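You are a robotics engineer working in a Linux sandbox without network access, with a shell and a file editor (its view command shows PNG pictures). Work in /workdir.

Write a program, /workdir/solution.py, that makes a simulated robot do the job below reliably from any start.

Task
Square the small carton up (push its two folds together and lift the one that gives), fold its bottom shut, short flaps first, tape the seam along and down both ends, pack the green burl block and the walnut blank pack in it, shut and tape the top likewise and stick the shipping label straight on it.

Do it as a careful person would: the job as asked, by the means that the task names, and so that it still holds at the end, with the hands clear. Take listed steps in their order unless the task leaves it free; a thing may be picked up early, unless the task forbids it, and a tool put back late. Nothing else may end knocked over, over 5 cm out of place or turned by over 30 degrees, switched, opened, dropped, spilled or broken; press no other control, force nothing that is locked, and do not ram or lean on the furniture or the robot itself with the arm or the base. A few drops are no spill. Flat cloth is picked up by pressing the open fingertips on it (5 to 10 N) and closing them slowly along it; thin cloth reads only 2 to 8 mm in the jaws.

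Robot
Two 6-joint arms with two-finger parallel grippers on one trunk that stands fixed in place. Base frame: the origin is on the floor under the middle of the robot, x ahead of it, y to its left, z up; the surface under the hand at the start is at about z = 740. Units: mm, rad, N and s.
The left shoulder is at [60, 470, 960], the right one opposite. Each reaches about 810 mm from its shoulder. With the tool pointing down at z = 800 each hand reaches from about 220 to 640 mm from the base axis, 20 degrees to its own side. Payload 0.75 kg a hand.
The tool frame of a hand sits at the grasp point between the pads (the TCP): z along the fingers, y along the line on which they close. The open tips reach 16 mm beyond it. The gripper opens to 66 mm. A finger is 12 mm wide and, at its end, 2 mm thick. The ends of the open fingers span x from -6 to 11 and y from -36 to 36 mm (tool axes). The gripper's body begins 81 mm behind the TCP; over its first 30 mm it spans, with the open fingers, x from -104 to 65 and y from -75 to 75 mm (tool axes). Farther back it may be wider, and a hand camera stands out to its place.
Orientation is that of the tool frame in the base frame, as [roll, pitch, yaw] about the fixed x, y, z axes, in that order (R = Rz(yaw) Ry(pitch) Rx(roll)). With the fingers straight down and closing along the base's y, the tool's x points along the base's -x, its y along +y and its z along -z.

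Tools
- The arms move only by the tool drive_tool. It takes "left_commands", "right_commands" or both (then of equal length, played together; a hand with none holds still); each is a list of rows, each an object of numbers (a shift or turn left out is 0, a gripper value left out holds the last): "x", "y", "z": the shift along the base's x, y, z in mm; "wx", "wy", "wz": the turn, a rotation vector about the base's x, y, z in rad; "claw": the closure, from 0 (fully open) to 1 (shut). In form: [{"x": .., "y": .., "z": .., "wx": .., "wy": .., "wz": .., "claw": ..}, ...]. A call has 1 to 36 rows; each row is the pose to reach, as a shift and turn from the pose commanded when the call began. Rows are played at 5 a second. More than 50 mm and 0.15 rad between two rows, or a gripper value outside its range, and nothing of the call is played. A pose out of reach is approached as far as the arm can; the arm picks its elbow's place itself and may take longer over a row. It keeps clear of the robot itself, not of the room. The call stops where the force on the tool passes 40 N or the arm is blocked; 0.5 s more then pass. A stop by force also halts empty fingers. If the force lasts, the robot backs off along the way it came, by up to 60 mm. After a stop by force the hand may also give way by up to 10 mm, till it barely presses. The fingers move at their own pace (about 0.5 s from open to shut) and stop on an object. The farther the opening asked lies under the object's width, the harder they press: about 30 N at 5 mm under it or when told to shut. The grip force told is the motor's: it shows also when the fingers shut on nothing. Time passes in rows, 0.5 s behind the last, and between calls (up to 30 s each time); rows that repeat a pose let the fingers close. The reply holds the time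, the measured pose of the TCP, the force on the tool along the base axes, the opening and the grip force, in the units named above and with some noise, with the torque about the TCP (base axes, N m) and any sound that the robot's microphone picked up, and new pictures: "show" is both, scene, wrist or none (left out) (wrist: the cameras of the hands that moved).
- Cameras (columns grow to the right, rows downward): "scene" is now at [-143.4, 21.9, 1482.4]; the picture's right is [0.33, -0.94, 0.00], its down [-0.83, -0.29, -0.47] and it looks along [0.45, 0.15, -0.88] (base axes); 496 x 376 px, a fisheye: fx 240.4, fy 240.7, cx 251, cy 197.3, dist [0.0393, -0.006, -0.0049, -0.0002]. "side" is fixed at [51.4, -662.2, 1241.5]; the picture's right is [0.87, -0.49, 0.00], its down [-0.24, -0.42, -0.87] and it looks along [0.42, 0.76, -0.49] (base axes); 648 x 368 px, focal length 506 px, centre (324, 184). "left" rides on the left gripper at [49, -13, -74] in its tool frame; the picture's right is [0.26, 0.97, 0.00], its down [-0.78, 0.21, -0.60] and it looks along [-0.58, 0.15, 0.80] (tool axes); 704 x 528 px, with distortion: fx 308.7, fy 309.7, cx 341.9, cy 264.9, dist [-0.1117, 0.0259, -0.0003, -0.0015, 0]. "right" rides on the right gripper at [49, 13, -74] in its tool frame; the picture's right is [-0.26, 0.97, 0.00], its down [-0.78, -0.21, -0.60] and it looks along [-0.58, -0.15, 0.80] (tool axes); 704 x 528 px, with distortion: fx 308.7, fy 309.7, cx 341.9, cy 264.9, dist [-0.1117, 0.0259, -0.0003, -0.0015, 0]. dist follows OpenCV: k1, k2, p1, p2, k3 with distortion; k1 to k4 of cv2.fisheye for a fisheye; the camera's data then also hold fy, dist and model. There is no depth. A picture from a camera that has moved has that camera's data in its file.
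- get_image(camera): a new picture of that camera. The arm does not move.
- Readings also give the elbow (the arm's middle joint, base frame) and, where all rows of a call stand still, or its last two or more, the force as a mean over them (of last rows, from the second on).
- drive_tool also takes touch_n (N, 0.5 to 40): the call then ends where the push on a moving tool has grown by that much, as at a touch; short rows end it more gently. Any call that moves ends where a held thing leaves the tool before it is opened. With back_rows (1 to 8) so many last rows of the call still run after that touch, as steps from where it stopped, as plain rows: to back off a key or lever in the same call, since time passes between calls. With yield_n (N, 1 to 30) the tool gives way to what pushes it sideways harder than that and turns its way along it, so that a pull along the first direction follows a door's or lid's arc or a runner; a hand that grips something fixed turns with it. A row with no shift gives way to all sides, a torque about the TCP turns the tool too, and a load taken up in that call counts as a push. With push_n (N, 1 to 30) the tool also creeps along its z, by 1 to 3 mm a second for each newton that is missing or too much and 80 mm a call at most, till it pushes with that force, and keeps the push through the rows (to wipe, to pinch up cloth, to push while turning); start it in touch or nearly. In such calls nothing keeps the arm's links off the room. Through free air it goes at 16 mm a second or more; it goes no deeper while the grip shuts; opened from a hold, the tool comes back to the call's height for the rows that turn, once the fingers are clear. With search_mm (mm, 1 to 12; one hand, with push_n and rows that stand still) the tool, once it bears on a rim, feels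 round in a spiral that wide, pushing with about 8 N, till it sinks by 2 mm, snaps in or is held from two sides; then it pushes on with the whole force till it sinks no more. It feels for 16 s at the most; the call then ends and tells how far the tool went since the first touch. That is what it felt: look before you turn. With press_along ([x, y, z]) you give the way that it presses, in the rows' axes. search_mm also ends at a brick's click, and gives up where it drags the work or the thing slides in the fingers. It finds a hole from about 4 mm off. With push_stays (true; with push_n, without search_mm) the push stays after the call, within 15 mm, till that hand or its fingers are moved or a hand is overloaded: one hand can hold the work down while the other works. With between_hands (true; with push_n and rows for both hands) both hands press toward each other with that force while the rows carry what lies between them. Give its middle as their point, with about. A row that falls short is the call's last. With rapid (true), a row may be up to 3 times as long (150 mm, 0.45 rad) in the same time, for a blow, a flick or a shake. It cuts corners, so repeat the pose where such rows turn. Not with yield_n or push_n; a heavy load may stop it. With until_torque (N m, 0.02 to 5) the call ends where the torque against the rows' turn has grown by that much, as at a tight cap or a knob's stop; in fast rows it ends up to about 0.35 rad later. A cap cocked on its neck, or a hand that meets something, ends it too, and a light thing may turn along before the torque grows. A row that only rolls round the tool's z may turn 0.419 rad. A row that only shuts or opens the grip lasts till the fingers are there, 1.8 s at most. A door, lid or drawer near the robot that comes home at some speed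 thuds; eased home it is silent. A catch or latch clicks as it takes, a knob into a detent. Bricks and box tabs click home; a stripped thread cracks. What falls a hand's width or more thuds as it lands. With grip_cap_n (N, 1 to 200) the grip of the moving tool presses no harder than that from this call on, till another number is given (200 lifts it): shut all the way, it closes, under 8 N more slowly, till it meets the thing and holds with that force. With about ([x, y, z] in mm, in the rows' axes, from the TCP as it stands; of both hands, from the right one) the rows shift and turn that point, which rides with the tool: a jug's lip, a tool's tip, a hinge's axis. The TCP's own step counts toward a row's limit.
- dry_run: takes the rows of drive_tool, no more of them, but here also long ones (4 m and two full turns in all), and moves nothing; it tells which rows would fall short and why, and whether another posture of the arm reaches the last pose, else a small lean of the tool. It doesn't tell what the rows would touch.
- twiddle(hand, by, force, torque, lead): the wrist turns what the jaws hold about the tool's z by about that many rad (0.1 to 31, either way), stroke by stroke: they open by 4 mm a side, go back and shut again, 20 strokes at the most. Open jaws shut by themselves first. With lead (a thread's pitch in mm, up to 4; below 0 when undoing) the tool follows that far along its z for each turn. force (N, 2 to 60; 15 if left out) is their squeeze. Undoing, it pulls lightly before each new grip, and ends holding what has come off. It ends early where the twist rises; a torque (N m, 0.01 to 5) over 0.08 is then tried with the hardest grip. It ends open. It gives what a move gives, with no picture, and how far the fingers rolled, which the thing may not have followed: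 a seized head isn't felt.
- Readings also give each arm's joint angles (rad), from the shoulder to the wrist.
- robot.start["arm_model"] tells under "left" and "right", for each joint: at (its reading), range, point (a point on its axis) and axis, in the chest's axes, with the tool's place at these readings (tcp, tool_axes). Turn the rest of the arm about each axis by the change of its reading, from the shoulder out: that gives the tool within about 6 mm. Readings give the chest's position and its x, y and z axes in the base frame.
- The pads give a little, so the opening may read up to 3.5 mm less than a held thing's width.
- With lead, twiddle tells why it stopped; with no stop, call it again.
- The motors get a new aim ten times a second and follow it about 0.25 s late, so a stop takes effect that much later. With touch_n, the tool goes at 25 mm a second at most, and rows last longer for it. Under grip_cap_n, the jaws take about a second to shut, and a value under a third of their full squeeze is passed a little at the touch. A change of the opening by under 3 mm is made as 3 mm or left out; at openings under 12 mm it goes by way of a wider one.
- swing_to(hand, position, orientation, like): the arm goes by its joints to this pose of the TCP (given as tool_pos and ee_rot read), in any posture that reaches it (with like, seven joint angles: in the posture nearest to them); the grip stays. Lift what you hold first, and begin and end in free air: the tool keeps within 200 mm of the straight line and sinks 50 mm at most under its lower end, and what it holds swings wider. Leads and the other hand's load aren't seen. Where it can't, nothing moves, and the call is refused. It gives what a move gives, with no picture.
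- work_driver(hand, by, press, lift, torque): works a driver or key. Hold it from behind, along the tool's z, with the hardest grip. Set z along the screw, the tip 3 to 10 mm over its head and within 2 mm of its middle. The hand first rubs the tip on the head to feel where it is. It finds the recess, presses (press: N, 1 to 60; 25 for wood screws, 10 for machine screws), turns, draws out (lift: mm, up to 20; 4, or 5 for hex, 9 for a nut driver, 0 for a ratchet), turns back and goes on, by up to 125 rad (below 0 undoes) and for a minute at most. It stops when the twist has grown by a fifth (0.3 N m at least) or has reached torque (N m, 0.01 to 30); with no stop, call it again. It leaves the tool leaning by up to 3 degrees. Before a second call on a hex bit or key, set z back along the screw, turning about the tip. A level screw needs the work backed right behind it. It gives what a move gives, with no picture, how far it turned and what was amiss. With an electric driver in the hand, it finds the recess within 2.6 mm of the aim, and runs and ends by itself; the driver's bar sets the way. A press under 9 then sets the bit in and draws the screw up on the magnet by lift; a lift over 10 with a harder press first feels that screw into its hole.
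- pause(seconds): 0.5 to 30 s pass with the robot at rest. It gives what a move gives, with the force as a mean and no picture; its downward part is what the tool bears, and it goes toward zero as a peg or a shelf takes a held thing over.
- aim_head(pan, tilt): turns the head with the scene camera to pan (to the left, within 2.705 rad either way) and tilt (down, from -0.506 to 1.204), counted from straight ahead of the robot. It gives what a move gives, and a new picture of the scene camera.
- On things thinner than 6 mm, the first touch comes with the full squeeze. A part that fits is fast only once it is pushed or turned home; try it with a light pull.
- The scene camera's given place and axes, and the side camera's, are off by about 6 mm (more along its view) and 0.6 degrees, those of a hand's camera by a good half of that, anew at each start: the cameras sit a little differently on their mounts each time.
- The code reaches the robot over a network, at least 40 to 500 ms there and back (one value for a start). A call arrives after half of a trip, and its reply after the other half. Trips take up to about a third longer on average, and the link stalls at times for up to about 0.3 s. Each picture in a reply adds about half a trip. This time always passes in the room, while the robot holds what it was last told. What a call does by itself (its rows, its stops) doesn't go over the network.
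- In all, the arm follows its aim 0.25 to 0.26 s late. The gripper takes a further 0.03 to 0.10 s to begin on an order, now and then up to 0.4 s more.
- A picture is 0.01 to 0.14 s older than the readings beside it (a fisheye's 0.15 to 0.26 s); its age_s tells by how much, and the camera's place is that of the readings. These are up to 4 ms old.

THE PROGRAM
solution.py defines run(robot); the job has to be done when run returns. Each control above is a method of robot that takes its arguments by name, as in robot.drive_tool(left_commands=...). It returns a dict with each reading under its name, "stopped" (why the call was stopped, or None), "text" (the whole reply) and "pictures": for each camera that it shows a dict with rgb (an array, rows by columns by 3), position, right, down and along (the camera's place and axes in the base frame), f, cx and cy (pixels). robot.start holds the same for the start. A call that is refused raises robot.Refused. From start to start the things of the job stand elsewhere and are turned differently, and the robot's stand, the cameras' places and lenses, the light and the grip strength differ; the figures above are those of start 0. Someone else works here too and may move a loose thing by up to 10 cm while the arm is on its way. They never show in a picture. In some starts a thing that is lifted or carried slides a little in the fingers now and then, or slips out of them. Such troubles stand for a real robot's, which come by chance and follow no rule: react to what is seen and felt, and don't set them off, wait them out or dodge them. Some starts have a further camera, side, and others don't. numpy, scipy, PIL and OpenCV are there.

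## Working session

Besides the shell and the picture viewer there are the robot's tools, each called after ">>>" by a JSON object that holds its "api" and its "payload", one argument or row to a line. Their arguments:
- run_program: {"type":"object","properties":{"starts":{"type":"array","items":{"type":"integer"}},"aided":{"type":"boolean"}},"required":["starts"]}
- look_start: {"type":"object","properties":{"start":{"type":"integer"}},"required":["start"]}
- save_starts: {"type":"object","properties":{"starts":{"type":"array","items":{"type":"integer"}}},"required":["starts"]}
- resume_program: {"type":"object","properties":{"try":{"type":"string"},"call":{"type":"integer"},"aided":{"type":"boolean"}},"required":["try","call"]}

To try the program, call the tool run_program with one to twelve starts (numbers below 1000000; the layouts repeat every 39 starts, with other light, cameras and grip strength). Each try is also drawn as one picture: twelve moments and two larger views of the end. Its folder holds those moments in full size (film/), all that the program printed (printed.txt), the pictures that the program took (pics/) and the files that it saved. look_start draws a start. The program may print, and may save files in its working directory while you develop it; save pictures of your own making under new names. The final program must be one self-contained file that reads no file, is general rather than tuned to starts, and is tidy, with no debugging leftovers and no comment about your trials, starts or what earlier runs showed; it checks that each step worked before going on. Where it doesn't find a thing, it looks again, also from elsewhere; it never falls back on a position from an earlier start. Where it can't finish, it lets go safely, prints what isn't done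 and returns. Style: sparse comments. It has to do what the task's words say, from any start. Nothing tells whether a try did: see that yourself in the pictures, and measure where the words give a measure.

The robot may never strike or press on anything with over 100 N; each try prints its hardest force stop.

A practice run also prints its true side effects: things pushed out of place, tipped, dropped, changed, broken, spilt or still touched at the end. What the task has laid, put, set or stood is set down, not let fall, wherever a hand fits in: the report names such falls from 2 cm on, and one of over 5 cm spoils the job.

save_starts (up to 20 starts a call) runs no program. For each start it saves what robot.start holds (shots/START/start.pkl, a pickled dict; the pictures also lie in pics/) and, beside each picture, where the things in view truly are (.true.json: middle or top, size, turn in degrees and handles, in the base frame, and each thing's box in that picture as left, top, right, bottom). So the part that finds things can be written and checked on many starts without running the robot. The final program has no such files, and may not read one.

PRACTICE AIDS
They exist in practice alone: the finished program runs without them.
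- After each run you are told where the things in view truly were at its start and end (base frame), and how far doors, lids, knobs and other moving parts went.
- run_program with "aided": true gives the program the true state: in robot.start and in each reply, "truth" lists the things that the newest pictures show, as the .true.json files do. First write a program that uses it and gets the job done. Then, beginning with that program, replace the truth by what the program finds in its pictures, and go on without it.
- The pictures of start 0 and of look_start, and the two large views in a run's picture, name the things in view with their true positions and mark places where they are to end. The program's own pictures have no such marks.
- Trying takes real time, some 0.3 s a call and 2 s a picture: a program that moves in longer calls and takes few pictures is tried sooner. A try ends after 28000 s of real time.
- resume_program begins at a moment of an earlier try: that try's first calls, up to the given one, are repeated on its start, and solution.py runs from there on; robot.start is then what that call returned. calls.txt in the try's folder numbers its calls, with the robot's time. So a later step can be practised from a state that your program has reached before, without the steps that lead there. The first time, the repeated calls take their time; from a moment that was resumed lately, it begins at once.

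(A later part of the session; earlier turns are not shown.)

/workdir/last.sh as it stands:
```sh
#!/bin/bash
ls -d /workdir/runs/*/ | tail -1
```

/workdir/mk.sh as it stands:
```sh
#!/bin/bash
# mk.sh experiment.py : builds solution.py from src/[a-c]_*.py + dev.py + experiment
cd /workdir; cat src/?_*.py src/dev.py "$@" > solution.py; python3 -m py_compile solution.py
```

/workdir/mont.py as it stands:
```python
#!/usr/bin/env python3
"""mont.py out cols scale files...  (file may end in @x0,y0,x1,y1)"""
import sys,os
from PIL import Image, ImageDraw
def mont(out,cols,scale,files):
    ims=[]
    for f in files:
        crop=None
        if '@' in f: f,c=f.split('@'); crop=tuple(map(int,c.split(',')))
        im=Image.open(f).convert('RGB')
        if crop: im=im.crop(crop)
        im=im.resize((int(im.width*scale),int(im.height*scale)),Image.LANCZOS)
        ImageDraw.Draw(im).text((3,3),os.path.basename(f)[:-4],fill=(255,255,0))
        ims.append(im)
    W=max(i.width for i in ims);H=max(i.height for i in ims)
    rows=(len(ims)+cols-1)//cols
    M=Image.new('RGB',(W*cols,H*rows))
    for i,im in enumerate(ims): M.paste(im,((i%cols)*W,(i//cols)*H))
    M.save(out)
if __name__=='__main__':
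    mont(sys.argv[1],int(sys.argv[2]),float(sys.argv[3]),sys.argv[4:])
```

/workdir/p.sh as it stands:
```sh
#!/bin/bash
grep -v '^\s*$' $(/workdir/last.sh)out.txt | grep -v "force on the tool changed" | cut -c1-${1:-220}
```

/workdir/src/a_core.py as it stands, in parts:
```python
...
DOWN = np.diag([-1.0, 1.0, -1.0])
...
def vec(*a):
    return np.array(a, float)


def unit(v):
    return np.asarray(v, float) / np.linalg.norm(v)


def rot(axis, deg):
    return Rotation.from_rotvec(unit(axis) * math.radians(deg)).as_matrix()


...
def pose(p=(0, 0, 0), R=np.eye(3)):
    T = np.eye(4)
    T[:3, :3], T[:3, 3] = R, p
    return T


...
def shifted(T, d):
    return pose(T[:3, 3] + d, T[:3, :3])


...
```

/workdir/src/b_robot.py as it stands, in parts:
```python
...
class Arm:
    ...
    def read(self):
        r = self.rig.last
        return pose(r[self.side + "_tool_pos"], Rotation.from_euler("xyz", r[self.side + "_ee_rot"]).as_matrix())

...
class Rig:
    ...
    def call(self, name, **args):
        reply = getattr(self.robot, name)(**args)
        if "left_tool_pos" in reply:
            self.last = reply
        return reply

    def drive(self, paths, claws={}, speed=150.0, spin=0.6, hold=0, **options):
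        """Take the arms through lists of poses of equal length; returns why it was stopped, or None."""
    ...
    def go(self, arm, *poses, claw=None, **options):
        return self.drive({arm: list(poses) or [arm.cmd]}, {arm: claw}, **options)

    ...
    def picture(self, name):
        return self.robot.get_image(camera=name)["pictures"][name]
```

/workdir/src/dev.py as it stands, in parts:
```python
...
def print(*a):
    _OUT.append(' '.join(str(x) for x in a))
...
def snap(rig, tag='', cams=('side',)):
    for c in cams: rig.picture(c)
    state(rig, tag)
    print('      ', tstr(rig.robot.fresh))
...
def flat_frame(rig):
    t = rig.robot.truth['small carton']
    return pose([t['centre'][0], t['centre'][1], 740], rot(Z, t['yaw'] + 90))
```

View /workdir/v/a.png

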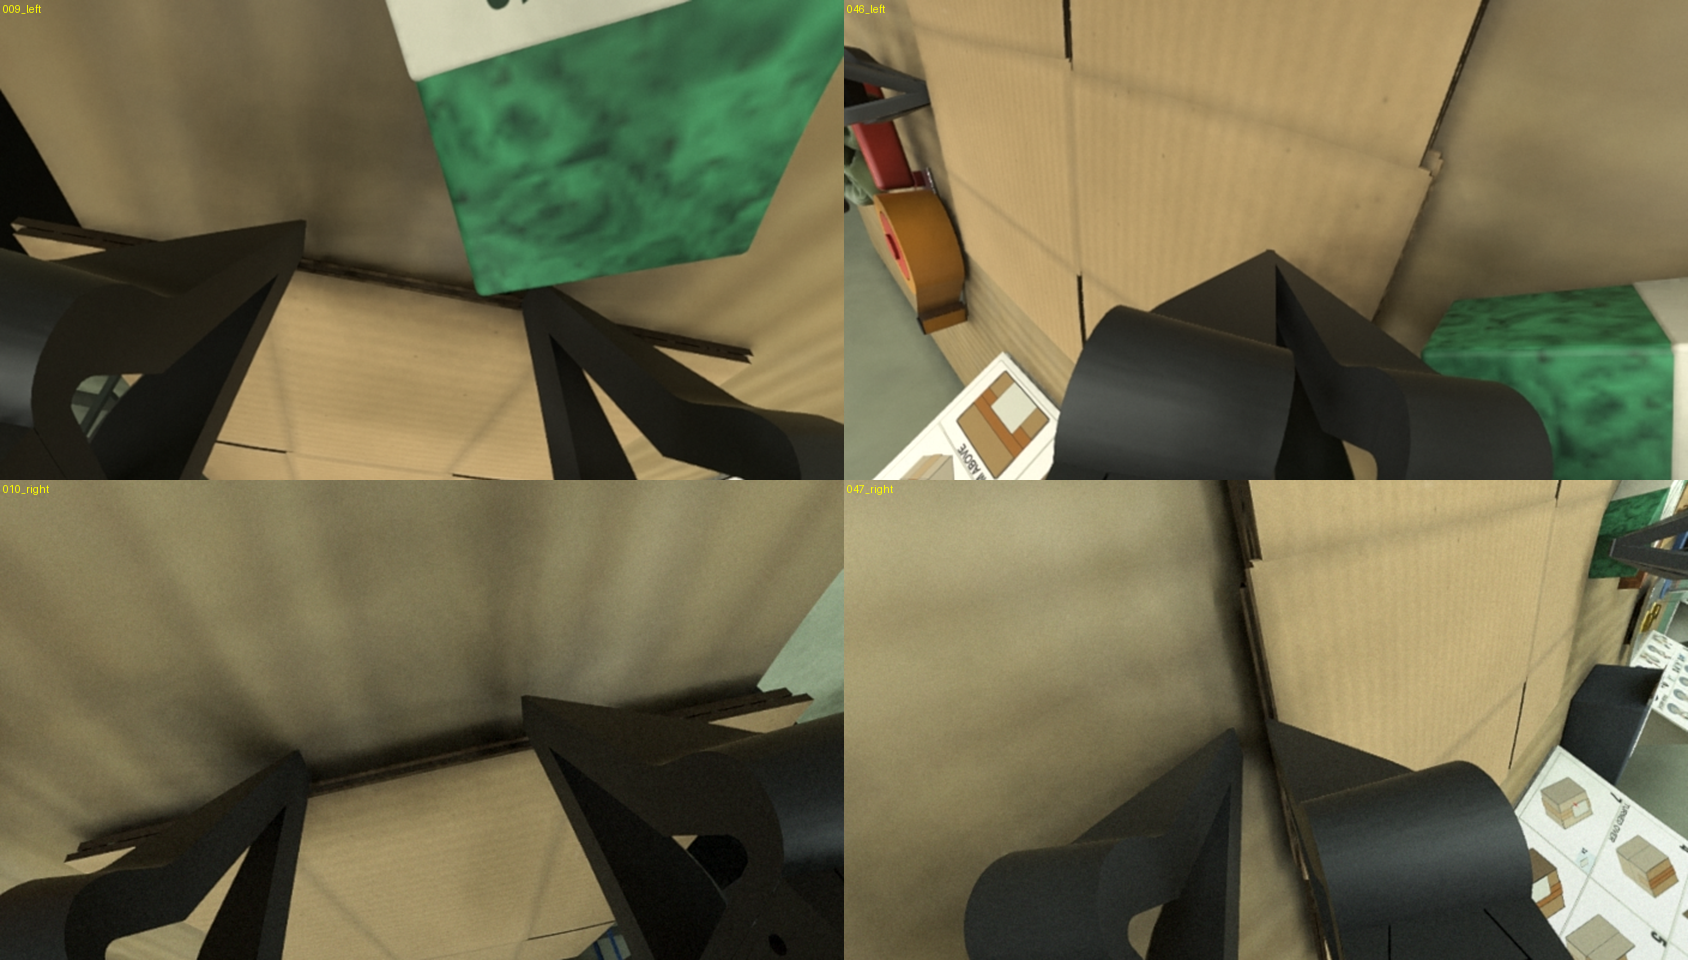

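```bash
cd /workdir; cat > ex/e6.py <<'E'
def experiment(rig):
    L, R = rig.left, rig.right
    rig.call('aim_head', pan=-0.1, tilt=0.95)
    for tl, tr, gl, gr in [(25, 25, 4, 17), (25, 25, 7, 14), (25, 25, 0, 21)]:
        rig.picture('scene')
        C = flat_frame(rig)
        RL = rot(X, -tl) @ DOWN
        RR = rot(X, tr) @ DOWN
        ol, orr = vec(0, -gl / 2 - 2, 16), vec(0, gr / 2 + 2, 16)
        def lp(y, z): return C @ pose(vec(0, y, z) - RL @ ol, RL)
        def rp(y, z): return C @ pose(vec(0, y, z) - RR @ orr, RR)
        rig.drive({L: [lp(120, 80)], R: [rp(-275, 80)]}, {L: 1 - gl / 66, R: 1 - gr / 66})
        rig.drive({L: [lp(120, 14)], R: [rp(-275, 20)]}, speed=80)
        rig.go(L, shifted(L.cmd, [0, 0, -25]), touch_n=3)
        rig.go(R, shifted(R.cmd, [0, 0, -25]), touch_n=3)
        print('== ', tl, tr, gl, gr)
        ey = C[:3, 1]
        rig.drive({L: [shifted(L.cmd, -ey * 14)], R: [shifted(R.cmd, ey * 17)]}, speed=40)
        snap(rig, 'touch', ('left', 'right'))
        for k in range(3):
            rig.drive({L: [shifted(L.cmd, -ey * 8 + Z * 2)], R: [shifted(R.cmd, ey * 11 + Z * 3)]}, speed=40)
            snap(rig, 'push', ('scene',))
            if rig.robot.truth['small carton left wall']['now'] > 4: return
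        rig.go(R, shifted(R.cmd, Z * 25), speed=20)
        snap(rig, 'liftR', ('scene', 'right'))
        if rig.robot.truth['small carton left wall']['now'] > 4: return
        rig.drive({L: [lp(125, 5), lp(125, 60)], R: [rp(-285, 9), rp(-285, 60)]}, speed=80)
E
./mk.sh ex/e6.py
```

```text
(no output)
```

>>> {"api": "run_program", "payload": {
  "starts": [20],
  "aided": true
}}

```text
start 20: the program ran to its end; ended at 16 s after 18 calls; force stops 0; side effects: ship carton is still touched; ship carton back is still touched; ship carton left is still touched; picture: runs/012_start20/film.png
truly, at the start (base frame, mm): small carton middle [322.0, -3.0, 742.0], turned -88.0 degrees; green burl block middle [311.0, 202.0, 757.0], turned 121.0 degrees; small carton inside top [277.0, -4.0, 818.0], turned -88.0 degrees; walnut blank pack middle [335.0, 360.0, 751.0], turned 14.0 degrees; shipping label middle [522.0, 292.0, 815.0], turned -86.0 degrees; maple pen blank middle [347.0, 465.0, 785.0], turned -90.0 degrees; label feeder middle [548.0, 294.0, 777.0], turned -86.0 degrees; small carton back wall middle [326.0, -152.0, 751.0], turned to 178.0 degrees (shut 90.0, open 0.0); small carton left wall middle [320.0, 32.0, 748.0], turned to 2.0 degrees (shut 90.0, open 0.0); small carton front top flap middle [410.0, 0.0, 742.0], turned to 0.0 degrees (shut 90.0, open 0.0); small carton left top flap middle [405.0, 35.0, 748.0], turned to 0.0 degrees (shut 90.0, open 0.0); small carton back top flap middle [415.0, -150.0, 751.0], turned to 0.0 degrees (shut 90.0, open 0.0); maple pen blank middle [347.0, 510.0, 785.0], turned -90.0 degrees; blue sealing ring middle [281.0, 481.0, 767.0], turned -90.0 degrees; small carton front bottom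 flap middle [233.0, -5.0, 742.0], turned to 0.0 degrees (shut 90.0, open 0.0); small carton left bottom flap middle [236.0, 30.0, 748.0], turned to 0.0 degrees (shut 90.0, open 0.0)
truly, at the end (base frame, mm): small carton middle [330.0, -2.0, 742.0], turned -88.0 degrees; green burl block middle [406.0, 201.0, 757.0], turned 121.0 degrees; small carton inside top [285.0, -4.0, 818.0], turned -88.0 degrees; walnut blank pack middle [335.0, 360.0, 751.0], turned 14.0 degrees; shipping label middle [522.0, 292.0, 815.0], turned -86.0 degrees; small carton left wall middle [329.0, 34.0, 758.0], turned to 9.7 degrees (shut 90.0, open 0.0); small carton right wall middle [335.0, -187.0, 754.0], turned to 9.7 degrees (shut 90.0, open 0.0); small carton left bottom flap middle [244.0, 31.0, 758.0], turned to 0.0 degrees (shut 90.0, open 0.0); small carton left top flap middle [414.0, 37.0, 758.0], turned to 0.0 degrees (shut 90.0, open 0.0); small carton right bottom flap middle [250.0, -189.0, 754.0], turned to -0.0 degrees (shut 90.0, open 0.0); small carton back wall middle [334.0, -150.0, 771.0], turned to 170.3 degrees (shut 90.0, open 0.0); small carton right top flap middle [420.0, -184.0, 754.0], turned to -0.0 degrees (shut 90.0, open 0.0); small carton front bottom flap middle [241.0, -5.0, 742.0], turned to 0.0 degrees (shut 90.0, open 0.0); small carton back bottom flap middle [245.0, -153.0, 771.0], turned to 0.0 degrees (shut 90.0, open 0.0); small carton front top flap middle [419.0, 0.0, 742.0], turned to 0.0 degrees (shut 90.0, open 0.0); small carton back top flap middle [423.0, -147.0, 771.0], turned to 0.0 degrees (shut 90.0, open 0.0)
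truly, parts that move: small carton back wall turns from 90 (shut) to 0 (open) degrees: 178 at the start, 170.3 to 178 on the way, 170.3 at the end; small carton left wall turns from 90 (shut) to 0 (open) degrees: 2 at the start, 2 to 9.7 on the way, 9.7 at the end; small carton front top flap turns from 90 (shut) to 0 (open) degrees: 0 at the start, 0 to 0 on the way, 0 at the end; small carton left top flap turns from 90 (shut) to 0 (open) degrees: 0 at the start, 0 to 0 on the way, 0 at the end; small carton back top flap turns from 90 (shut) to 0 (open) degrees: 0 at the start, 0 to 0 on the way, 0 at the end; small carton front bottom flap turns from 90 (shut) to 0 (open) degrees: 0 at the start, 0 to 0 on the way, 0 at the end; small carton left bottom flap turns from 90 (shut) to 0 (open) degrees: 0 at the start, 0 to 0 on the way, 0 at the end; small carton back bottom flap turns from 90 (shut) to 0 (open) degrees: 0 at the start, 0 to 0 on the way, 0 at the end
```

```bash
cd /workdir; ./p.sh
```

```text
==  25 25 4 17
[9 t=10] touch | L p[318 121 761] e[0 5 1] F[-3  6  4] g3 | R p[ 329 -282  758] e[ 1 -6  0] F[-2 -4  3] g17
       carton[321, -2, 742] y-88 t0; label[522, 292, 815] y-86 t0; lw=2.0 rw=2.0
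[11 t=12] push | L p[319 120 761] e[ 1 12 -1] F[-6 13  7] g2 | R p[ 332 -281  759] e[  5 -16  -2] F[ -2 -12   4] g16
       carton[323, -1, 742] y-88 t0; lw=2.0 rw=2.0
[13 t=13] push | L p[322 118 762] e[ 3 18 -3] F[-7 19 11] g1 | R p[ 337 -281  760] e[ 10 -26  -5] F[ -1 -18   1] g15
       carton[327, -2, 742] y-88 t0; lw=2.0 rw=2.0
[15 t=14] push | L p[325 117 762] e[ 6 25 -4] F[-8 27 16] g0 | R p[ 336 -279  759] e[ 10 -36  -8] F[ -5 -30  14] g15
       carton[329, -2, 742] y-88 t0; lw=2.0 rw=2.0
[18 t=16] liftR | L p[325 117 762] e[ 6 25 -5] F[-7 27 15] g0 | R p[ 338 -277  780] e[ 11 -33 -12] F[ -1 -24   0] g15
       Kw=170.3 carton[330, -2, 742] y-88 t0; lw=9.7 rw=9.7
```

```bash
cd /workdir
cat > ex/e7.py <<'E'
def erect(rig, amax=100, verbose=True):
    L, R = rig.left, rig.right
    tl, tr, gl, gr = 25, 25, 4, 17
    rig.picture('scene')
    C = flat_frame(rig)
    RL = rot(X, -tl) @ DOWN
    RR = rot(X, tr) @ DOWN
    ol, orr = vec(0, -gl / 2 - 2, 16), vec(0, gr / 2 + 2, 16)
    def lp(y, z): return C @ pose(vec(0, y, z) - RL @ ol, RL)
    def rp(y, z): return C @ pose(vec(0, y, z) - RR @ orr, RR)
    rig.drive({L: [lp(120, 80)], R: [rp(-275, 80)]}, {L: 1 - gl / 66, R: 1 - gr / 66})
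    rig.drive({L: [lp(120, 14)], R: [rp(-275, 20)]}, speed=80)
    rig.go(L, shifted(L.cmd, [0, 0, -25]), touch_n=3)
    rig.go(R, shifted(R.cmd, [0, 0, -25]), touch_n=3)
    ey = C[:3, 1]
    L0, R0 = L.cmd, R.cmd
    rig.drive({L: [shifted(L0, -ey * 14), shifted(L0, -ey * 36 + Z * 6)], R: [shifted(R0, ey * 17), shifted(R0, ey * 47 + Z * 9)]}, speed=40)
    rig.go(R, shifted(R.cmd, Z * 30), speed=20)
    snap(rig, 'liftR', ('scene',))
    def arc(a, pre):
        a = math.radians(a)
        y, z = -110 - 150 * math.cos(a), 3.6 + 150 * math.sin(a)
        d = unit(vec(110 - y, 3.6 - z))
        return rp(y + pre * d[0], z + pre * d[1] + 5)
    rig.drive({L: [shifted(L0, -ey * 20 + Z * 2)], R: [arc(25, 12)]}, speed=50); snap(rig, 'a25', ('scene',))
    for a in range(40, amax + 1, 15):
        rig.go(R, arc(a, 6), speed=60)
        if verbose: snap(rig, 'a%d' % a, ('scene', 'right') if a in (55, 85) else ('scene',))
    return C, arc
def experiment(rig):
    L, R = rig.left, rig.right
    rig.call('aim_head', pan=-0.1, tilt=0.95)
    C, arc = erect(rig, 100)
    for a in (90, 80, 70, 60, 45, 30):
        rig.go(R, arc(a, -5), speed=60); snap(rig, 'back%d' % a, ('scene',))
    rig.go(R, shifted(R.cmd, [0, -40, 60])); snap(rig, 'off', ('scene', 'side'))
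    rig.call('pause', seconds=10); snap(rig, 'later', ('scene',))
E
./mk.sh ex/e7.py
```

```text
(no output)
```

>>> {"api": "run_program", "payload": {
  "starts": [20],
  "aided": true
}}

```text
start 20: the program ran to its end; ended at 42 s after 40 calls; force stops 0; side effects: none; picture: runs/013_start20/film.png
truly, at the start (base frame, mm): small carton middle [322.0, -3.0, 742.0], turned -88.0 degrees; green burl block middle [311.0, 202.0, 757.0], turned 121.0 degrees; small carton inside top [277.0, -4.0, 818.0], turned -88.0 degrees; walnut blank pack middle [335.0, 360.0, 751.0], turned 14.0 degrees; shipping label middle [522.0, 292.0, 815.0], turned -86.0 degrees; maple pen blank middle [347.0, 465.0, 785.0], turned -90.0 degrees; label feeder middle [548.0, 294.0, 777.0], turned -86.0 degrees; small carton back wall middle [326.0, -152.0, 751.0], turned to 178.0 degrees (shut 90.0, open 0.0); small carton left wall middle [320.0, 32.0, 748.0], turned to 2.0 degrees (shut 90.0, open 0.0); small carton front top flap middle [410.0, 0.0, 742.0], turned to 0.0 degrees (shut 90.0, open 0.0); small carton left top flap middle [405.0, 35.0, 748.0], turned to 0.0 degrees (shut 90.0, open 0.0); small carton back top flap middle [415.0, -150.0, 751.0], turned to 0.0 degrees (shut 90.0, open 0.0); maple pen blank middle [347.0, 510.0, 785.0], turned -90.0 degrees; blue sealing ring middle [281.0, 481.0, 767.0], turned -90.0 degrees; small carton front bottom flap middle [233.0, -5.0, 742.0], turned to 0.0 degrees (shut 90.0, open 0.0); small carton left bottom flap middle [236.0, 30.0, 748.0], turned to 0.0 degrees (shut 90.0, open 0.0)
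truly, at the end (base frame, mm): small carton middle [323.0, 25.0, 742.0], turned -89.0 degrees; green burl block middle [311.0, 203.0, 757.0], turned 121.0 degrees; small carton inside top [278.0, 24.0, 818.0], turned -89.0 degrees; walnut blank pack middle [335.0, 360.0, 751.0], turned 14.0 degrees; shipping label middle [522.0, 292.0, 815.0], turned -86.0 degrees; small carton left wall middle [322.0, 60.0, 748.0], turned to 2.0 degrees (shut 90.0, open 0.0); small carton left bottom flap middle [237.0, 59.0, 748.0], turned to 0.0 degrees (shut 90.0, open 0.0); small carton left top flap middle [407.0, 61.0, 748.0], turned to 0.0 degrees (shut 90.0, open 0.0); small carton front bottom flap middle [234.0, 24.0, 742.0], turned to 0.0 degrees (shut 90.0, open 0.0); small carton front top flap middle [411.0, 26.0, 742.0], turned to 0.0 degrees (shut 90.0, open 0.0); red tape gun middle [460.0, -364.0, 769.0], turned 19.0 degrees; small carton right wall middle [325.0, -160.0, 744.0], turned to 2.0 degrees (shut 90.0, open 0.0); small carton right top flap middle [410.0, -159.0, 744.0], turned to -0.0 degrees (shut 90.0, open 0.0); small carton right bottom flap middle [240.0, -161.0, 744.0], turned to -0.0 degrees (shut 90.0, open 0.0); small carton back wall middle [324.0, -125.0, 751.0], turned to 178.0 degrees (shut 90.0, open 0.0); small carton back bottom flap middle [235.0, -126.0, 751.0], turned to 0.0 degrees (shut 90.0, open 0.0)
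truly, parts that move: small carton back wall turns from 90 (shut) to 0 (open) degrees: 178 at the start, 178 to 178 on the way, 178 at the end; small carton left wall turns from 90 (shut) to 0 (open) degrees: 2 at the start, 2 to 2 on the way, 2 at the end; small carton front top flap turns from 90 (shut) to 0 (open) degrees: 0 at the start, 0 to 0 on the way, 0 at the end; small carton left top flap turns from 90 (shut) to 0 (open) degrees: 0 at the start, 0 to 0 on the way, 0 at the end; small carton back top flap turns from 90 (shut) to 0 (open) degrees: 0 at the start, 0 to 0 on the way, 0 at the end; small carton front bottom flap turns from 90 (shut) to 0 (open) degrees: 0 at the start, 0 to 0 on the way, 0 at the end; small carton left bottom flap turns from 90 (shut) to 0 (open) degrees: 0 at the start, 0 to 0 on the way, 0 at the end; small carton back bottom flap turns from 90 (shut) to 0 (open) degrees: 0 at the start, 0 to 0 on the way, 0 at the end
```

```bash
cd /workdir; ./p.sh
```

```text
[9 t=13] liftR | L p[319  92 780] e[-1  3  1] F[-2  3  1] g3 | R p[ 325 -251  792] e[-1 -4 -5] F[-1  0 -2] g18
       carton[323, 25, 742] y-89 t0; gun[460, -364, 769] y19 t0; label[522, 292, 815] y-86 t0; lw=2.0
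[11 t=14] a25 | L p[316 103 773] e[-3 -3 -2] F[ 1 -2 -1] g3 | R p[ 328 -255  813] e[-3 -2 -7] F[ 0  0 -2] g18
       carton[323, 25, 742] y-89 t0; lw=2.0
[13 t=16] a40 | L p[316 103 773] e[-3 -2 -2] F[ 1 -2 -2] g3 | R p[ 331 -243  845] e[ 0 -5 -8] F[ 0 -1 -2] g18
       carton[323, 25, 742] y-89 t0; lw=2.0
[16 t=17] a55 | L p[316 103 773] e[-3 -2 -2] F[ 1 -2 -1] g3 | R p[ 329 -215  871] e[ 0 -6 -8] F[ 0  0 -2] g18
       carton[323, 25, 742] y-89 t0; lw=2.0 rw=2.0
[18 t=19] a70 | L p[316 103 773] e[-3 -2 -2] F[ 1 -2  0] g3 | R p[ 330 -179  894] e[ 2 -4 -3] F[-2 -2  0] g18
       carton[323, 25, 742] y-89 t0; lw=2.0 rw=2.0
[21 t=20] a85 | L p[316 103 773] e[-3 -2 -2] F[ 2 -2 -1] g3 | R p[ 330 -140  901] e[ 4 -3 -4] F[-2 -1  0] g18
       carton[323, 25, 742] y-89 t0; lw=2.0
[23 t=22] a100 | L p[316 103 773] e[-3 -2 -2] F[ 1 -2 -1] g3 | R p[ 328 -104  898] e[ 3 -5 -5] F[-2 -3  0] g18
       carton[323, 25, 742] y-89 t0; lw=2.0
[25 t=23] back90 | L p[316 103 773] e[-3 -2 -2] F[ 2 -2  0] g3 | R p[ 329 -132  904] e[ 3  2 -8] F[ 2  2 -1] g18
       carton[323, 25, 742] y-89 t0; lw=2.0
[27 t=24] back80 | L p[316 103 773] e[-3 -2 -2] F[ 2 -2 -1] g3 | R p[ 330 -157  903] e[ 3  2 -6] F[2 2 0] g18
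       carton[323, 25, 742] y-89 t0; lw=2.0
[29 t=26] back70 | L p[316 103 773] e[-3 -2 -2] F[ 2 -3 -1] g3 | R p[ 331 -183  896] e[ 2  2 -6] F[ 2  2 -1] g18
       carton[323, 25, 742] y-89 t0; lw=2.0
[31 t=27] back60 | L p[316 103 773] e[-3 -2 -2] F[ 1 -2 -1] g3 | R p[ 332 -207  886] e[ 3  1 -5] F[1 1 0] g18
       carton[323, 25, 742] y-89 t0; lw=2.0
[33 t=28] back45 | L p[316 103 773] e[-3 -2 -2] F[ 2 -2 -1] g3 | R p[ 333 -238  866] e[3 2 0] F[0 1 1] g18
       carton[323, 25, 742] y-89 t0; lw=2.0
[35 t=30] back30 | L p[316 103 773] e[-3 -2 -2] F[ 0 -1 -2] g3 | R p[ 334 -261  837] e[3 3 2] F[0 0 1] g18
       carton[323, 25, 742] y-89 t0; lw=2.0
[38 t=31] off | L p[316 103 773] e[-3 -2 -2] F[ 1 -2 -1] g3 | R p[ 329 -303  888] e[-3  1 -7] F[-1  0 -1] g18
       carton[323, 25, 742] y-89 t0; lw=2.0
[40 t=42] later | L p[316 103 773] e[-3 -2 -2] F[ 1 -2  0] g3 | R p[ 328 -303  888] e[-3  1 -7] F[ 1  1 -2] g18
       carton[323, 25, 742] y-89 t0; lw=2.0
```

>>> {"api": "run_program", "payload": {
  "starts": [32],
  "aided": true
}}

```text
start 32: the program ran to its end; ended at 52 s after 40 calls; force stops 0; side effects: ship carton back is still touched; picture: runs/014_start32/film.png
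truly, at the start (base frame, mm): small carton middle [417.0, -20.0, 742.0], turned -84.0 degrees; green burl block middle [390.0, 190.0, 757.0], turned -5.0 degrees; small carton inside top [373.0, -24.0, 818.0], turned -84.0 degrees; walnut blank pack middle [404.0, 340.0, 751.0], turned 96.0 degrees; shipping label middle [584.0, 305.0, 815.0], turned -118.0 degrees; small carton front bottom flap middle [329.0, -29.0, 742.0], turned to 0.0 degrees (shut 90.0, open 0.0); small carton left bottom flap middle [329.0, 6.0, 748.0], turned to 0.0 degrees (shut 90.0, open 0.0); small carton back bottom flap middle [345.0, -178.0, 751.0], turned to 0.0 degrees (shut 90.0, open 0.0); small carton left wall middle [413.0, 15.0, 748.0], turned to 2.0 degrees (shut 90.0, open 0.0); maple pen blank middle [397.0, 465.0, 785.0], turned -90.0 degrees; small carton back wall middle [433.0, -169.0, 751.0], turned to 178.0 degrees (shut 90.0, open 0.0); maple pen blank middle [397.0, 510.0, 785.0], turned -90.0 degrees; label feeder middle [607.0, 292.0, 777.0], turned -118.0 degrees; blue sealing ring middle [331.0, 481.0, 767.0], turned -90.0 degrees; small carton left top flap middle [498.0, 24.0, 748.0], turned to 0.0 degrees (shut 90.0, open 0.0); small carton front top flap middle [505.0, -10.0, 742.0], turned to 0.0 degrees (shut 90.0, open 0.0)
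truly, at the end (base frame, mm): small carton middle [373.0, -119.0, 745.0], turned -68.0 degrees; green burl block middle [390.0, 190.0, 757.0], turned -5.0 degrees; walnut blank pack middle [404.0, 340.0, 751.0], turned 96.0 degrees; shipping label middle [584.0, 305.0, 815.0], turned -118.0 degrees; small carton right wall middle [431.0, -262.0, 812.0], turned to 53.5 degrees (shut 90.0, open 0.0); small carton right bottom flap middle [352.0, -294.0, 812.0], turned to -0.0 degrees (shut 90.0, open 0.0); small carton back wall middle [405.0, -198.0, 873.0], turned to 126.5 degrees (shut 90.0, open 0.0); small carton left top flap middle [426.0, -23.0, 807.0], turned to 0.0 degrees (shut 90.0, open 0.0); small carton back bottom flap middle [323.0, -231.0, 873.0], turned to 0.0 degrees (shut 90.0, open 0.0); red tape gun middle [506.0, -391.0, 769.0], turned 30.0 degrees; small carton back top flap middle [487.0, -165.0, 873.0], turned to 0.0 degrees (shut 90.0, open 0.0); small carton left wall middle [348.0, -55.0, 807.0], turned to 53.5 degrees (shut 90.0, open 0.0); small carton front top flap middle [456.0, -86.0, 746.0], turned to 1.2 degrees (shut 90.0, open 0.0); small carton left bottom flap middle [269.0, -87.0, 807.0], turned to 0.0 degrees (shut 90.0, open 0.0); small carton front bottom flap middle [291.0, -152.0, 746.0], turned to 0.5 degrees (shut 90.0, open 0.0); label feeder middle [607.0, 292.0, 777.0], turned -118.0 degrees
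truly, parts that move: small carton front bottom flap turns from 90 (shut) to 0 (open) degrees: 0 at the start, 0 to 0.5 on the way, 0.5 at the end; small carton left bottom flap turns from 90 (shut) to 0 (open) degrees: 0 at the start, 0 to 0 on the way, 0 at the end; small carton back bottom flap turns from 90 (shut) to 0 (open) degrees: 0 at the start, 0 to 0 on the way, 0 at the end; small carton left wall turns from 90 (shut) to 0 (open) degrees: 2 at the start, 2 to 118.4 on the way, 53.5 at the end; small carton back wall turns from 90 (shut) to 0 (open) degrees: 178 at the start, 61.6 to 178 on the way, 126.5 at the end; small carton left top flap turns from 90 (shut) to 0 (open) degrees: 0 at the start, 0 to 0 on the way, 0 at the end; small carton front top flap turns from 90 (shut) to 0 (open) degrees: 0 at the start, 0 to 1.3 on the way, 1.2 at the end; small carton back top flap turns from 90 (shut) to 0 (open) degrees: 0 at the start, 0 to 0 on the way, 0 at the end
```

```bash
cd /workdir; ./p.sh
```

```text
[9 t=15] liftR | L p[416  96 755] e[ 8 20 -5] F[-4 14  4] g2 | R p[ 448 -294  788] e[  8 -31 -11] F[  1 -11  -2] g15
       carton[424, -21, 750] y-84 t4; gun[506, -391, 769] y30 t0; label[584, 305, 815] y-118 t0; lw=2.0
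[11 t=17] a25 | L p[414  98 754] e[ 9  6 -2] F[4 3 3] g3 | R p[ 447 -291  808] e[  3 -22 -11] F[ 0 -8 -2] g16
       carton[424, -20, 756] y-84 t7; lw=2.1
[13 t=19] a40 | L p[414 100 754] e[ 9  7 -2] F[2 5 4] g3 | R p[ 451 -284  843] e[  9 -29 -10] F[  0 -11   0] g15
       carton[425, -17, 766] y-83 t13; lw=2.1
[16 t=21] a55 | L p[414 101 754] e[ 9  9 -2] F[1 3 4] g2 | R p[ 442 -240  872] e[  4 -14  -7] F[ 1 -5  0] g16
       Kw=128.9 carton[425, -19, 742] y-84 t0; fbf=0.1 lw=51.1 rw=51.1
[18 t=23] a70 | L p[414 101 754] e[ 9  9 -2] F[2 4 2] g2 | R p[ 442 -204  894] e[  7 -13  -3] F[-1 -5  5] g17
       Kw=112.2 carton[426, -19, 743] y-83 t0; fbf=0.1 lw=67.8 rw=67.8
[21 t=25] a85 | L p[414 101 754] e[ 9  8 -2] F[0 5 2] g3 | R p[ 447 -181  903] e[ 16 -27  -2] F[ -4 -12   3] g16
       Kw=101.0 carton[431, -24, 743] y-81 t0; fbf=0.5 lw=79.0 rw=79.0
[23 t=27] a100 | L p[420 109 754] e[14 17 -2] F[-3 11  4] g3 | R p[ 449 -148  896] e[ 22 -33  -6] F[ -2 -15   0] g15
       Kw=61.6 carton[446, -87, 752] y-81 t2; fbf=0.5 lw=118.4 rw=118.4
[25 t=29] back90 | L p[420 109 754] e[14 17 -2] F[0 7 6] g4 | R p[ 439 -156  902] e[ 9 -7 -9] F[ 4 -2 -1] g16
       Kw=74.7 carton[434, -66, 745] y-84 t1; fbf=0.5 lw=105.3 rw=105.3
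[27 t=31] back80 | L p[406  95 754] e[ 0  3 -2] F[0 0 0] g4 | R p[ 437 -174  904] e[ 4  1 -5] F[2 1 0] g17
       Kw=81.5 carton[427, -69, 742] y-81 t0; fbf=0.5 ftf=0.5 lw=98.5 rw=98.5
[29 t=33] back70 | L p[406  95 754] e[ 0  3 -2] F[0 0 0] g4 | R p[ 440 -196  905] e[4 5 3] F[2 1 7] g17
       Kw=89.7 carton[427, -69, 742] y-81 t0; fbf=0.5 ftf=0.5 lw=90.3 rw=90.3
[31 t=34] back60 | L p[406  95 754] e[ 0  3 -2] F[0 0 0] g4 | R p[ 443 -220  903] e[ 5  5 13] F[-2 -2 13] g18
       Kw=99.2 carton[427, -69, 742] y-81 t0; fbf=0.5 ftf=0.5 lw=80.8 rw=80.8
[33 t=36] back45 | L p[406  95 754] e[ 0  3 -2] F[0 0 0] g4 | R p[ 447 -254  872] e[5 2 5] F[2 1 0] g17
       Kw=130.7 carton[407, -33, 743] y-79 t1; fbf=0.5 ftf=0.9 lw=49.3 rw=49.3
[35 t=38] back30 | L p[406  95 754] e[ 0  3 -2] F[-1  0 -1] g4 | R p[ 449 -277  841] e[5 3 6] F[1 0 2] g17
       Kw=146.1 carton[407, -30, 742] y-79 t1; ftf=0.9 lw=33.9 rw=33.9
[38 t=40] off | L p[406  95 754] e[ 0  3 -2] F[-1  1  0] g4 | R p[ 442 -318  886] e[-2  2 -9] F[-1  0 -2] g17
       Kw=129.6 carton[382, -109, 747] y-72 t3; ftf=1.3 lw=50.4 rw=50.4
[40 t=51] later | L p[406  95 754] e[ 0  3 -2] F[0 1 0] g4 | R p[ 443 -319  888] e[-1  1 -7] F[ 0  0 -1] g17
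       Kw=126.5 carton[373, -119, 745] y-68 t2; fbf=0.5 ftf=1.2 lw=53.5 rw=53.5
```

```bash
cd /workdir; P=runs/014_start32/pics; python3 mont.py v/a.png 4 1.6 $(ls $P/*_scene.png | sed -n '6,9p;10p;13p;15p;17p' | sed 's/$/@150,60,430,260/');  python3 mont.py v/b.png 3 0.7 $(ls $P/*_right.png | tail -2) $(ls $P/*_side.png | tail -1)
```

```text
(no output)
```

View /workdir/v/a.png

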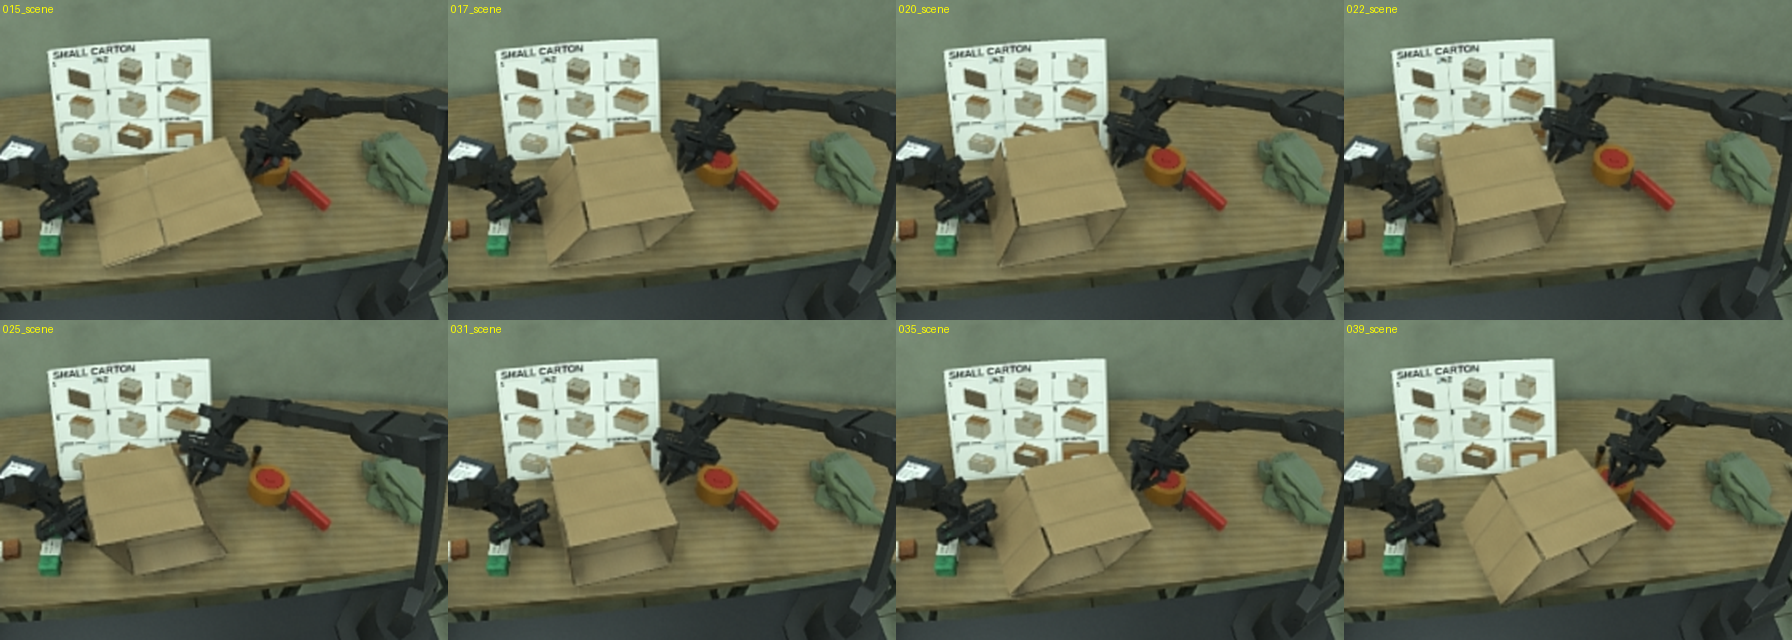

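View /workdir/v/b.png

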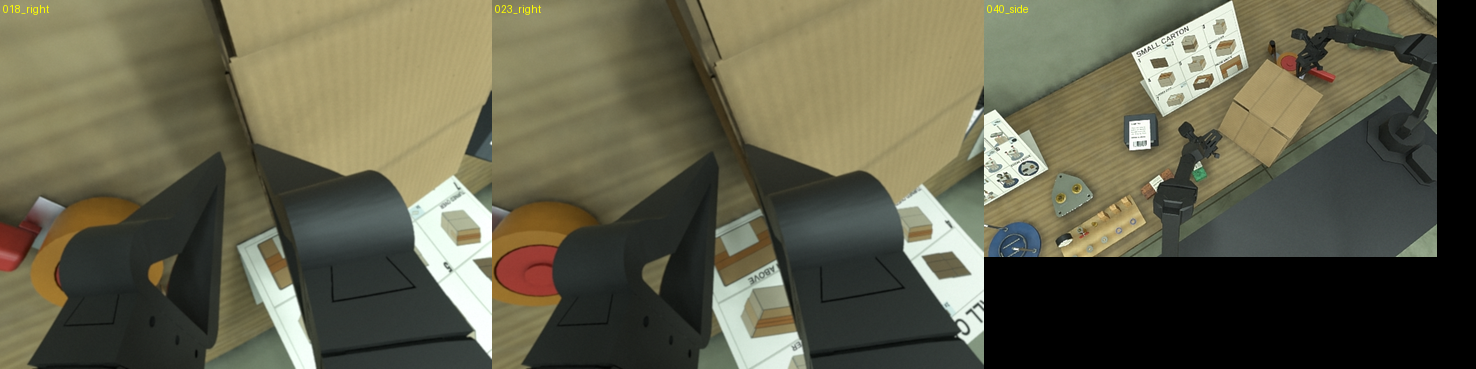

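```bash
cd /workdir; python3 - <<'E'
s=open('ex/e7.py').read()
s=s[:s.index('def experiment')]
open('ex/erect0.py','w').write(s)
E
cat > ex/e8.py <<'E'
def experiment(rig):
    L, R = rig.left, rig.right
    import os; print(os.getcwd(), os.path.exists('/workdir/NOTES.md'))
    rig.call('aim_head', pan=-0.1, tilt=0.95)
    C, arc = erect(rig, 85, verbose=False)
    snap(rig, 'a85', ('scene',))
    rig.go(R, shifted(R.cmd, [0, -70, 50]), speed=100); snap(rig, 'off', ('scene',))
    rig.call('pause', seconds=5); snap(rig, 'later', ('scene',))
    rig.call('pause', seconds=20); snap(rig, 'later', ('scene',))
    for a in (100, 115, 130, 145):
        C = flat_frame(rig)
        now = rig.robot.truth['small carton left wall']['now']
        RR = rot(X, 40) @ DOWN
        def rp(a, s=125, out=5):
            a = math.radians(a)
            p = vec(0, -110 - s * math.cos(a) - out * math.sin(a), 3.6 + s * math.sin(a) - out * math.cos(a))
            return C @ pose(p - RR @ vec(0, 0, 16), RR)
        rig.go(R, rp(now, out=40), claw=1)
        rig.go(R, *[rp(b) for b in np.linspace(now, a, 5)], speed=60); snap(rig, 'to %d' % a, ('scene',))
        rig.go(R, *[rp(b) for b in np.linspace(a, now, 5)], rp(now, out=40), speed=80); snap(rig, 'off', ('scene',))
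        rig.call('pause', seconds=10); snap(rig, 'later', ('scene',))
E
./mk.sh ex/erect0.py ex/e8.py
```

```text
(no output)
```

>>> {"api": "run_program", "payload": {
  "starts": [32],
  "aided": true
}}

```text
start 32: the program ran to its end; ended at 132 s after 50 calls; force stops 0; side effects: ship carton back is still touched; ship carton left is still touched; picture: runs/015_start32/film.png
truly, at the start (base frame, mm): small carton middle [417.0, -20.0, 742.0], turned -84.0 degrees; green burl block middle [390.0, 190.0, 757.0], turned -5.0 degrees; small carton inside top [373.0, -24.0, 818.0], turned -84.0 degrees; walnut blank pack middle [404.0, 340.0, 751.0], turned 96.0 degrees; shipping label middle [584.0, 305.0, 815.0], turned -118.0 degrees; small carton front bottom flap middle [329.0, -29.0, 742.0], turned to 0.0 degrees (shut 90.0, open 0.0); small carton left bottom flap middle [329.0, 6.0, 748.0], turned to 0.0 degrees (shut 90.0, open 0.0); small carton back bottom flap middle [345.0, -178.0, 751.0], turned to 0.0 degrees (shut 90.0, open 0.0); small carton left wall middle [413.0, 15.0, 748.0], turned to 2.0 degrees (shut 90.0, open 0.0); maple pen blank middle [397.0, 465.0, 785.0], turned -90.0 degrees; small carton back wall middle [433.0, -169.0, 751.0], turned to 178.0 degrees (shut 90.0, open 0.0); maple pen blank middle [397.0, 510.0, 785.0], turned -90.0 degrees; label feeder middle [607.0, 292.0, 777.0], turned -118.0 degrees; blue sealing ring middle [331.0, 481.0, 767.0], turned -90.0 degrees; small carton left top flap middle [498.0, 24.0, 748.0], turned to 0.0 degrees (shut 90.0, open 0.0); small carton front top flap middle [505.0, -10.0, 742.0], turned to 0.0 degrees (shut 90.0, open 0.0)
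truly, at the end (base frame, mm): small carton middle [477.0, 14.0, 742.0], turned -54.0 degrees; green burl block middle [390.0, 190.0, 757.0], turned -5.0 degrees; small carton inside top [441.0, -12.0, 818.0], turned -54.0 degrees; walnut blank pack middle [404.0, 340.0, 751.0], turned 96.0 degrees; shipping label middle [584.0, 305.0, 815.0], turned -118.0 degrees; small carton left wall middle [426.0, 82.0, 814.0], turned to 69.1 degrees (shut 90.0, open 0.0); small carton right wall middle [559.0, -97.0, 813.0], turned to 69.1 degrees (shut 90.0, open 0.0); small carton left top flap middle [495.0, 133.0, 814.0], turned to 0.0 degrees (shut 90.0, open 0.0); small carton right bottom flap middle [491.0, -148.0, 813.0], turned to -0.0 degrees (shut 90.0, open 0.0); small carton back wall middle [509.0, -29.0, 886.0], turned to 110.9 degrees (shut 90.0, open 0.0); small carton left bottom flap middle [358.0, 32.0, 814.0], turned to 0.0 degrees (shut 90.0, open 0.0); small carton front top flap middle [548.0, 67.0, 742.0], turned to 0.1 degrees (shut 90.0, open 0.0); small carton back bottom flap middle [437.0, -82.0, 886.0], turned to 0.0 degrees (shut 90.0, open 0.0); small carton back top flap middle [580.0, 24.0, 886.0], turned to 0.0 degrees (shut 90.0, open 0.0); small carton front bottom flap middle [406.0, -39.0, 742.0], turned to 0.7 degrees (shut 90.0, open 0.0); carton leaflet middle [738.0, -20.0, 873.0], turned -91.0 degrees
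truly, parts that move: small carton front bottom flap turns from 90 (shut) to 0 (open) degrees: 0 at the start, 0 to 1 on the way, 0.7 at the end; small carton left bottom flap turns from 90 (shut) to 0 (open) degrees: 0 at the start, 0 to 0 on the way, 0 at the end; small carton back bottom flap turns from 90 (shut) to 0 (open) degrees: 0 at the start, 0 to 0 on the way, 0 at the end; small carton left wall turns from 90 (shut) to 0 (open) degrees: 2 at the start, 2 to 78.9 on the way, 69.1 at the end; small carton back wall turns from 90 (shut) to 0 (open) degrees: 178 at the start, 101.1 to 178 on the way, 110.9 at the end; small carton left top flap turns from 90 (shut) to 0 (open) degrees: 0 at the start, 0 to 0 on the way, 0 at the end; small carton front top flap turns from 90 (shut) to 0 (open) degrees: 0 at the start, 0 to 0.1 on the way, 0.1 at the end; small carton back top flap turns from 90 (shut) to 0 (open) degrees: 0 at the start, 0 to 0 on the way, 0 at the end
```

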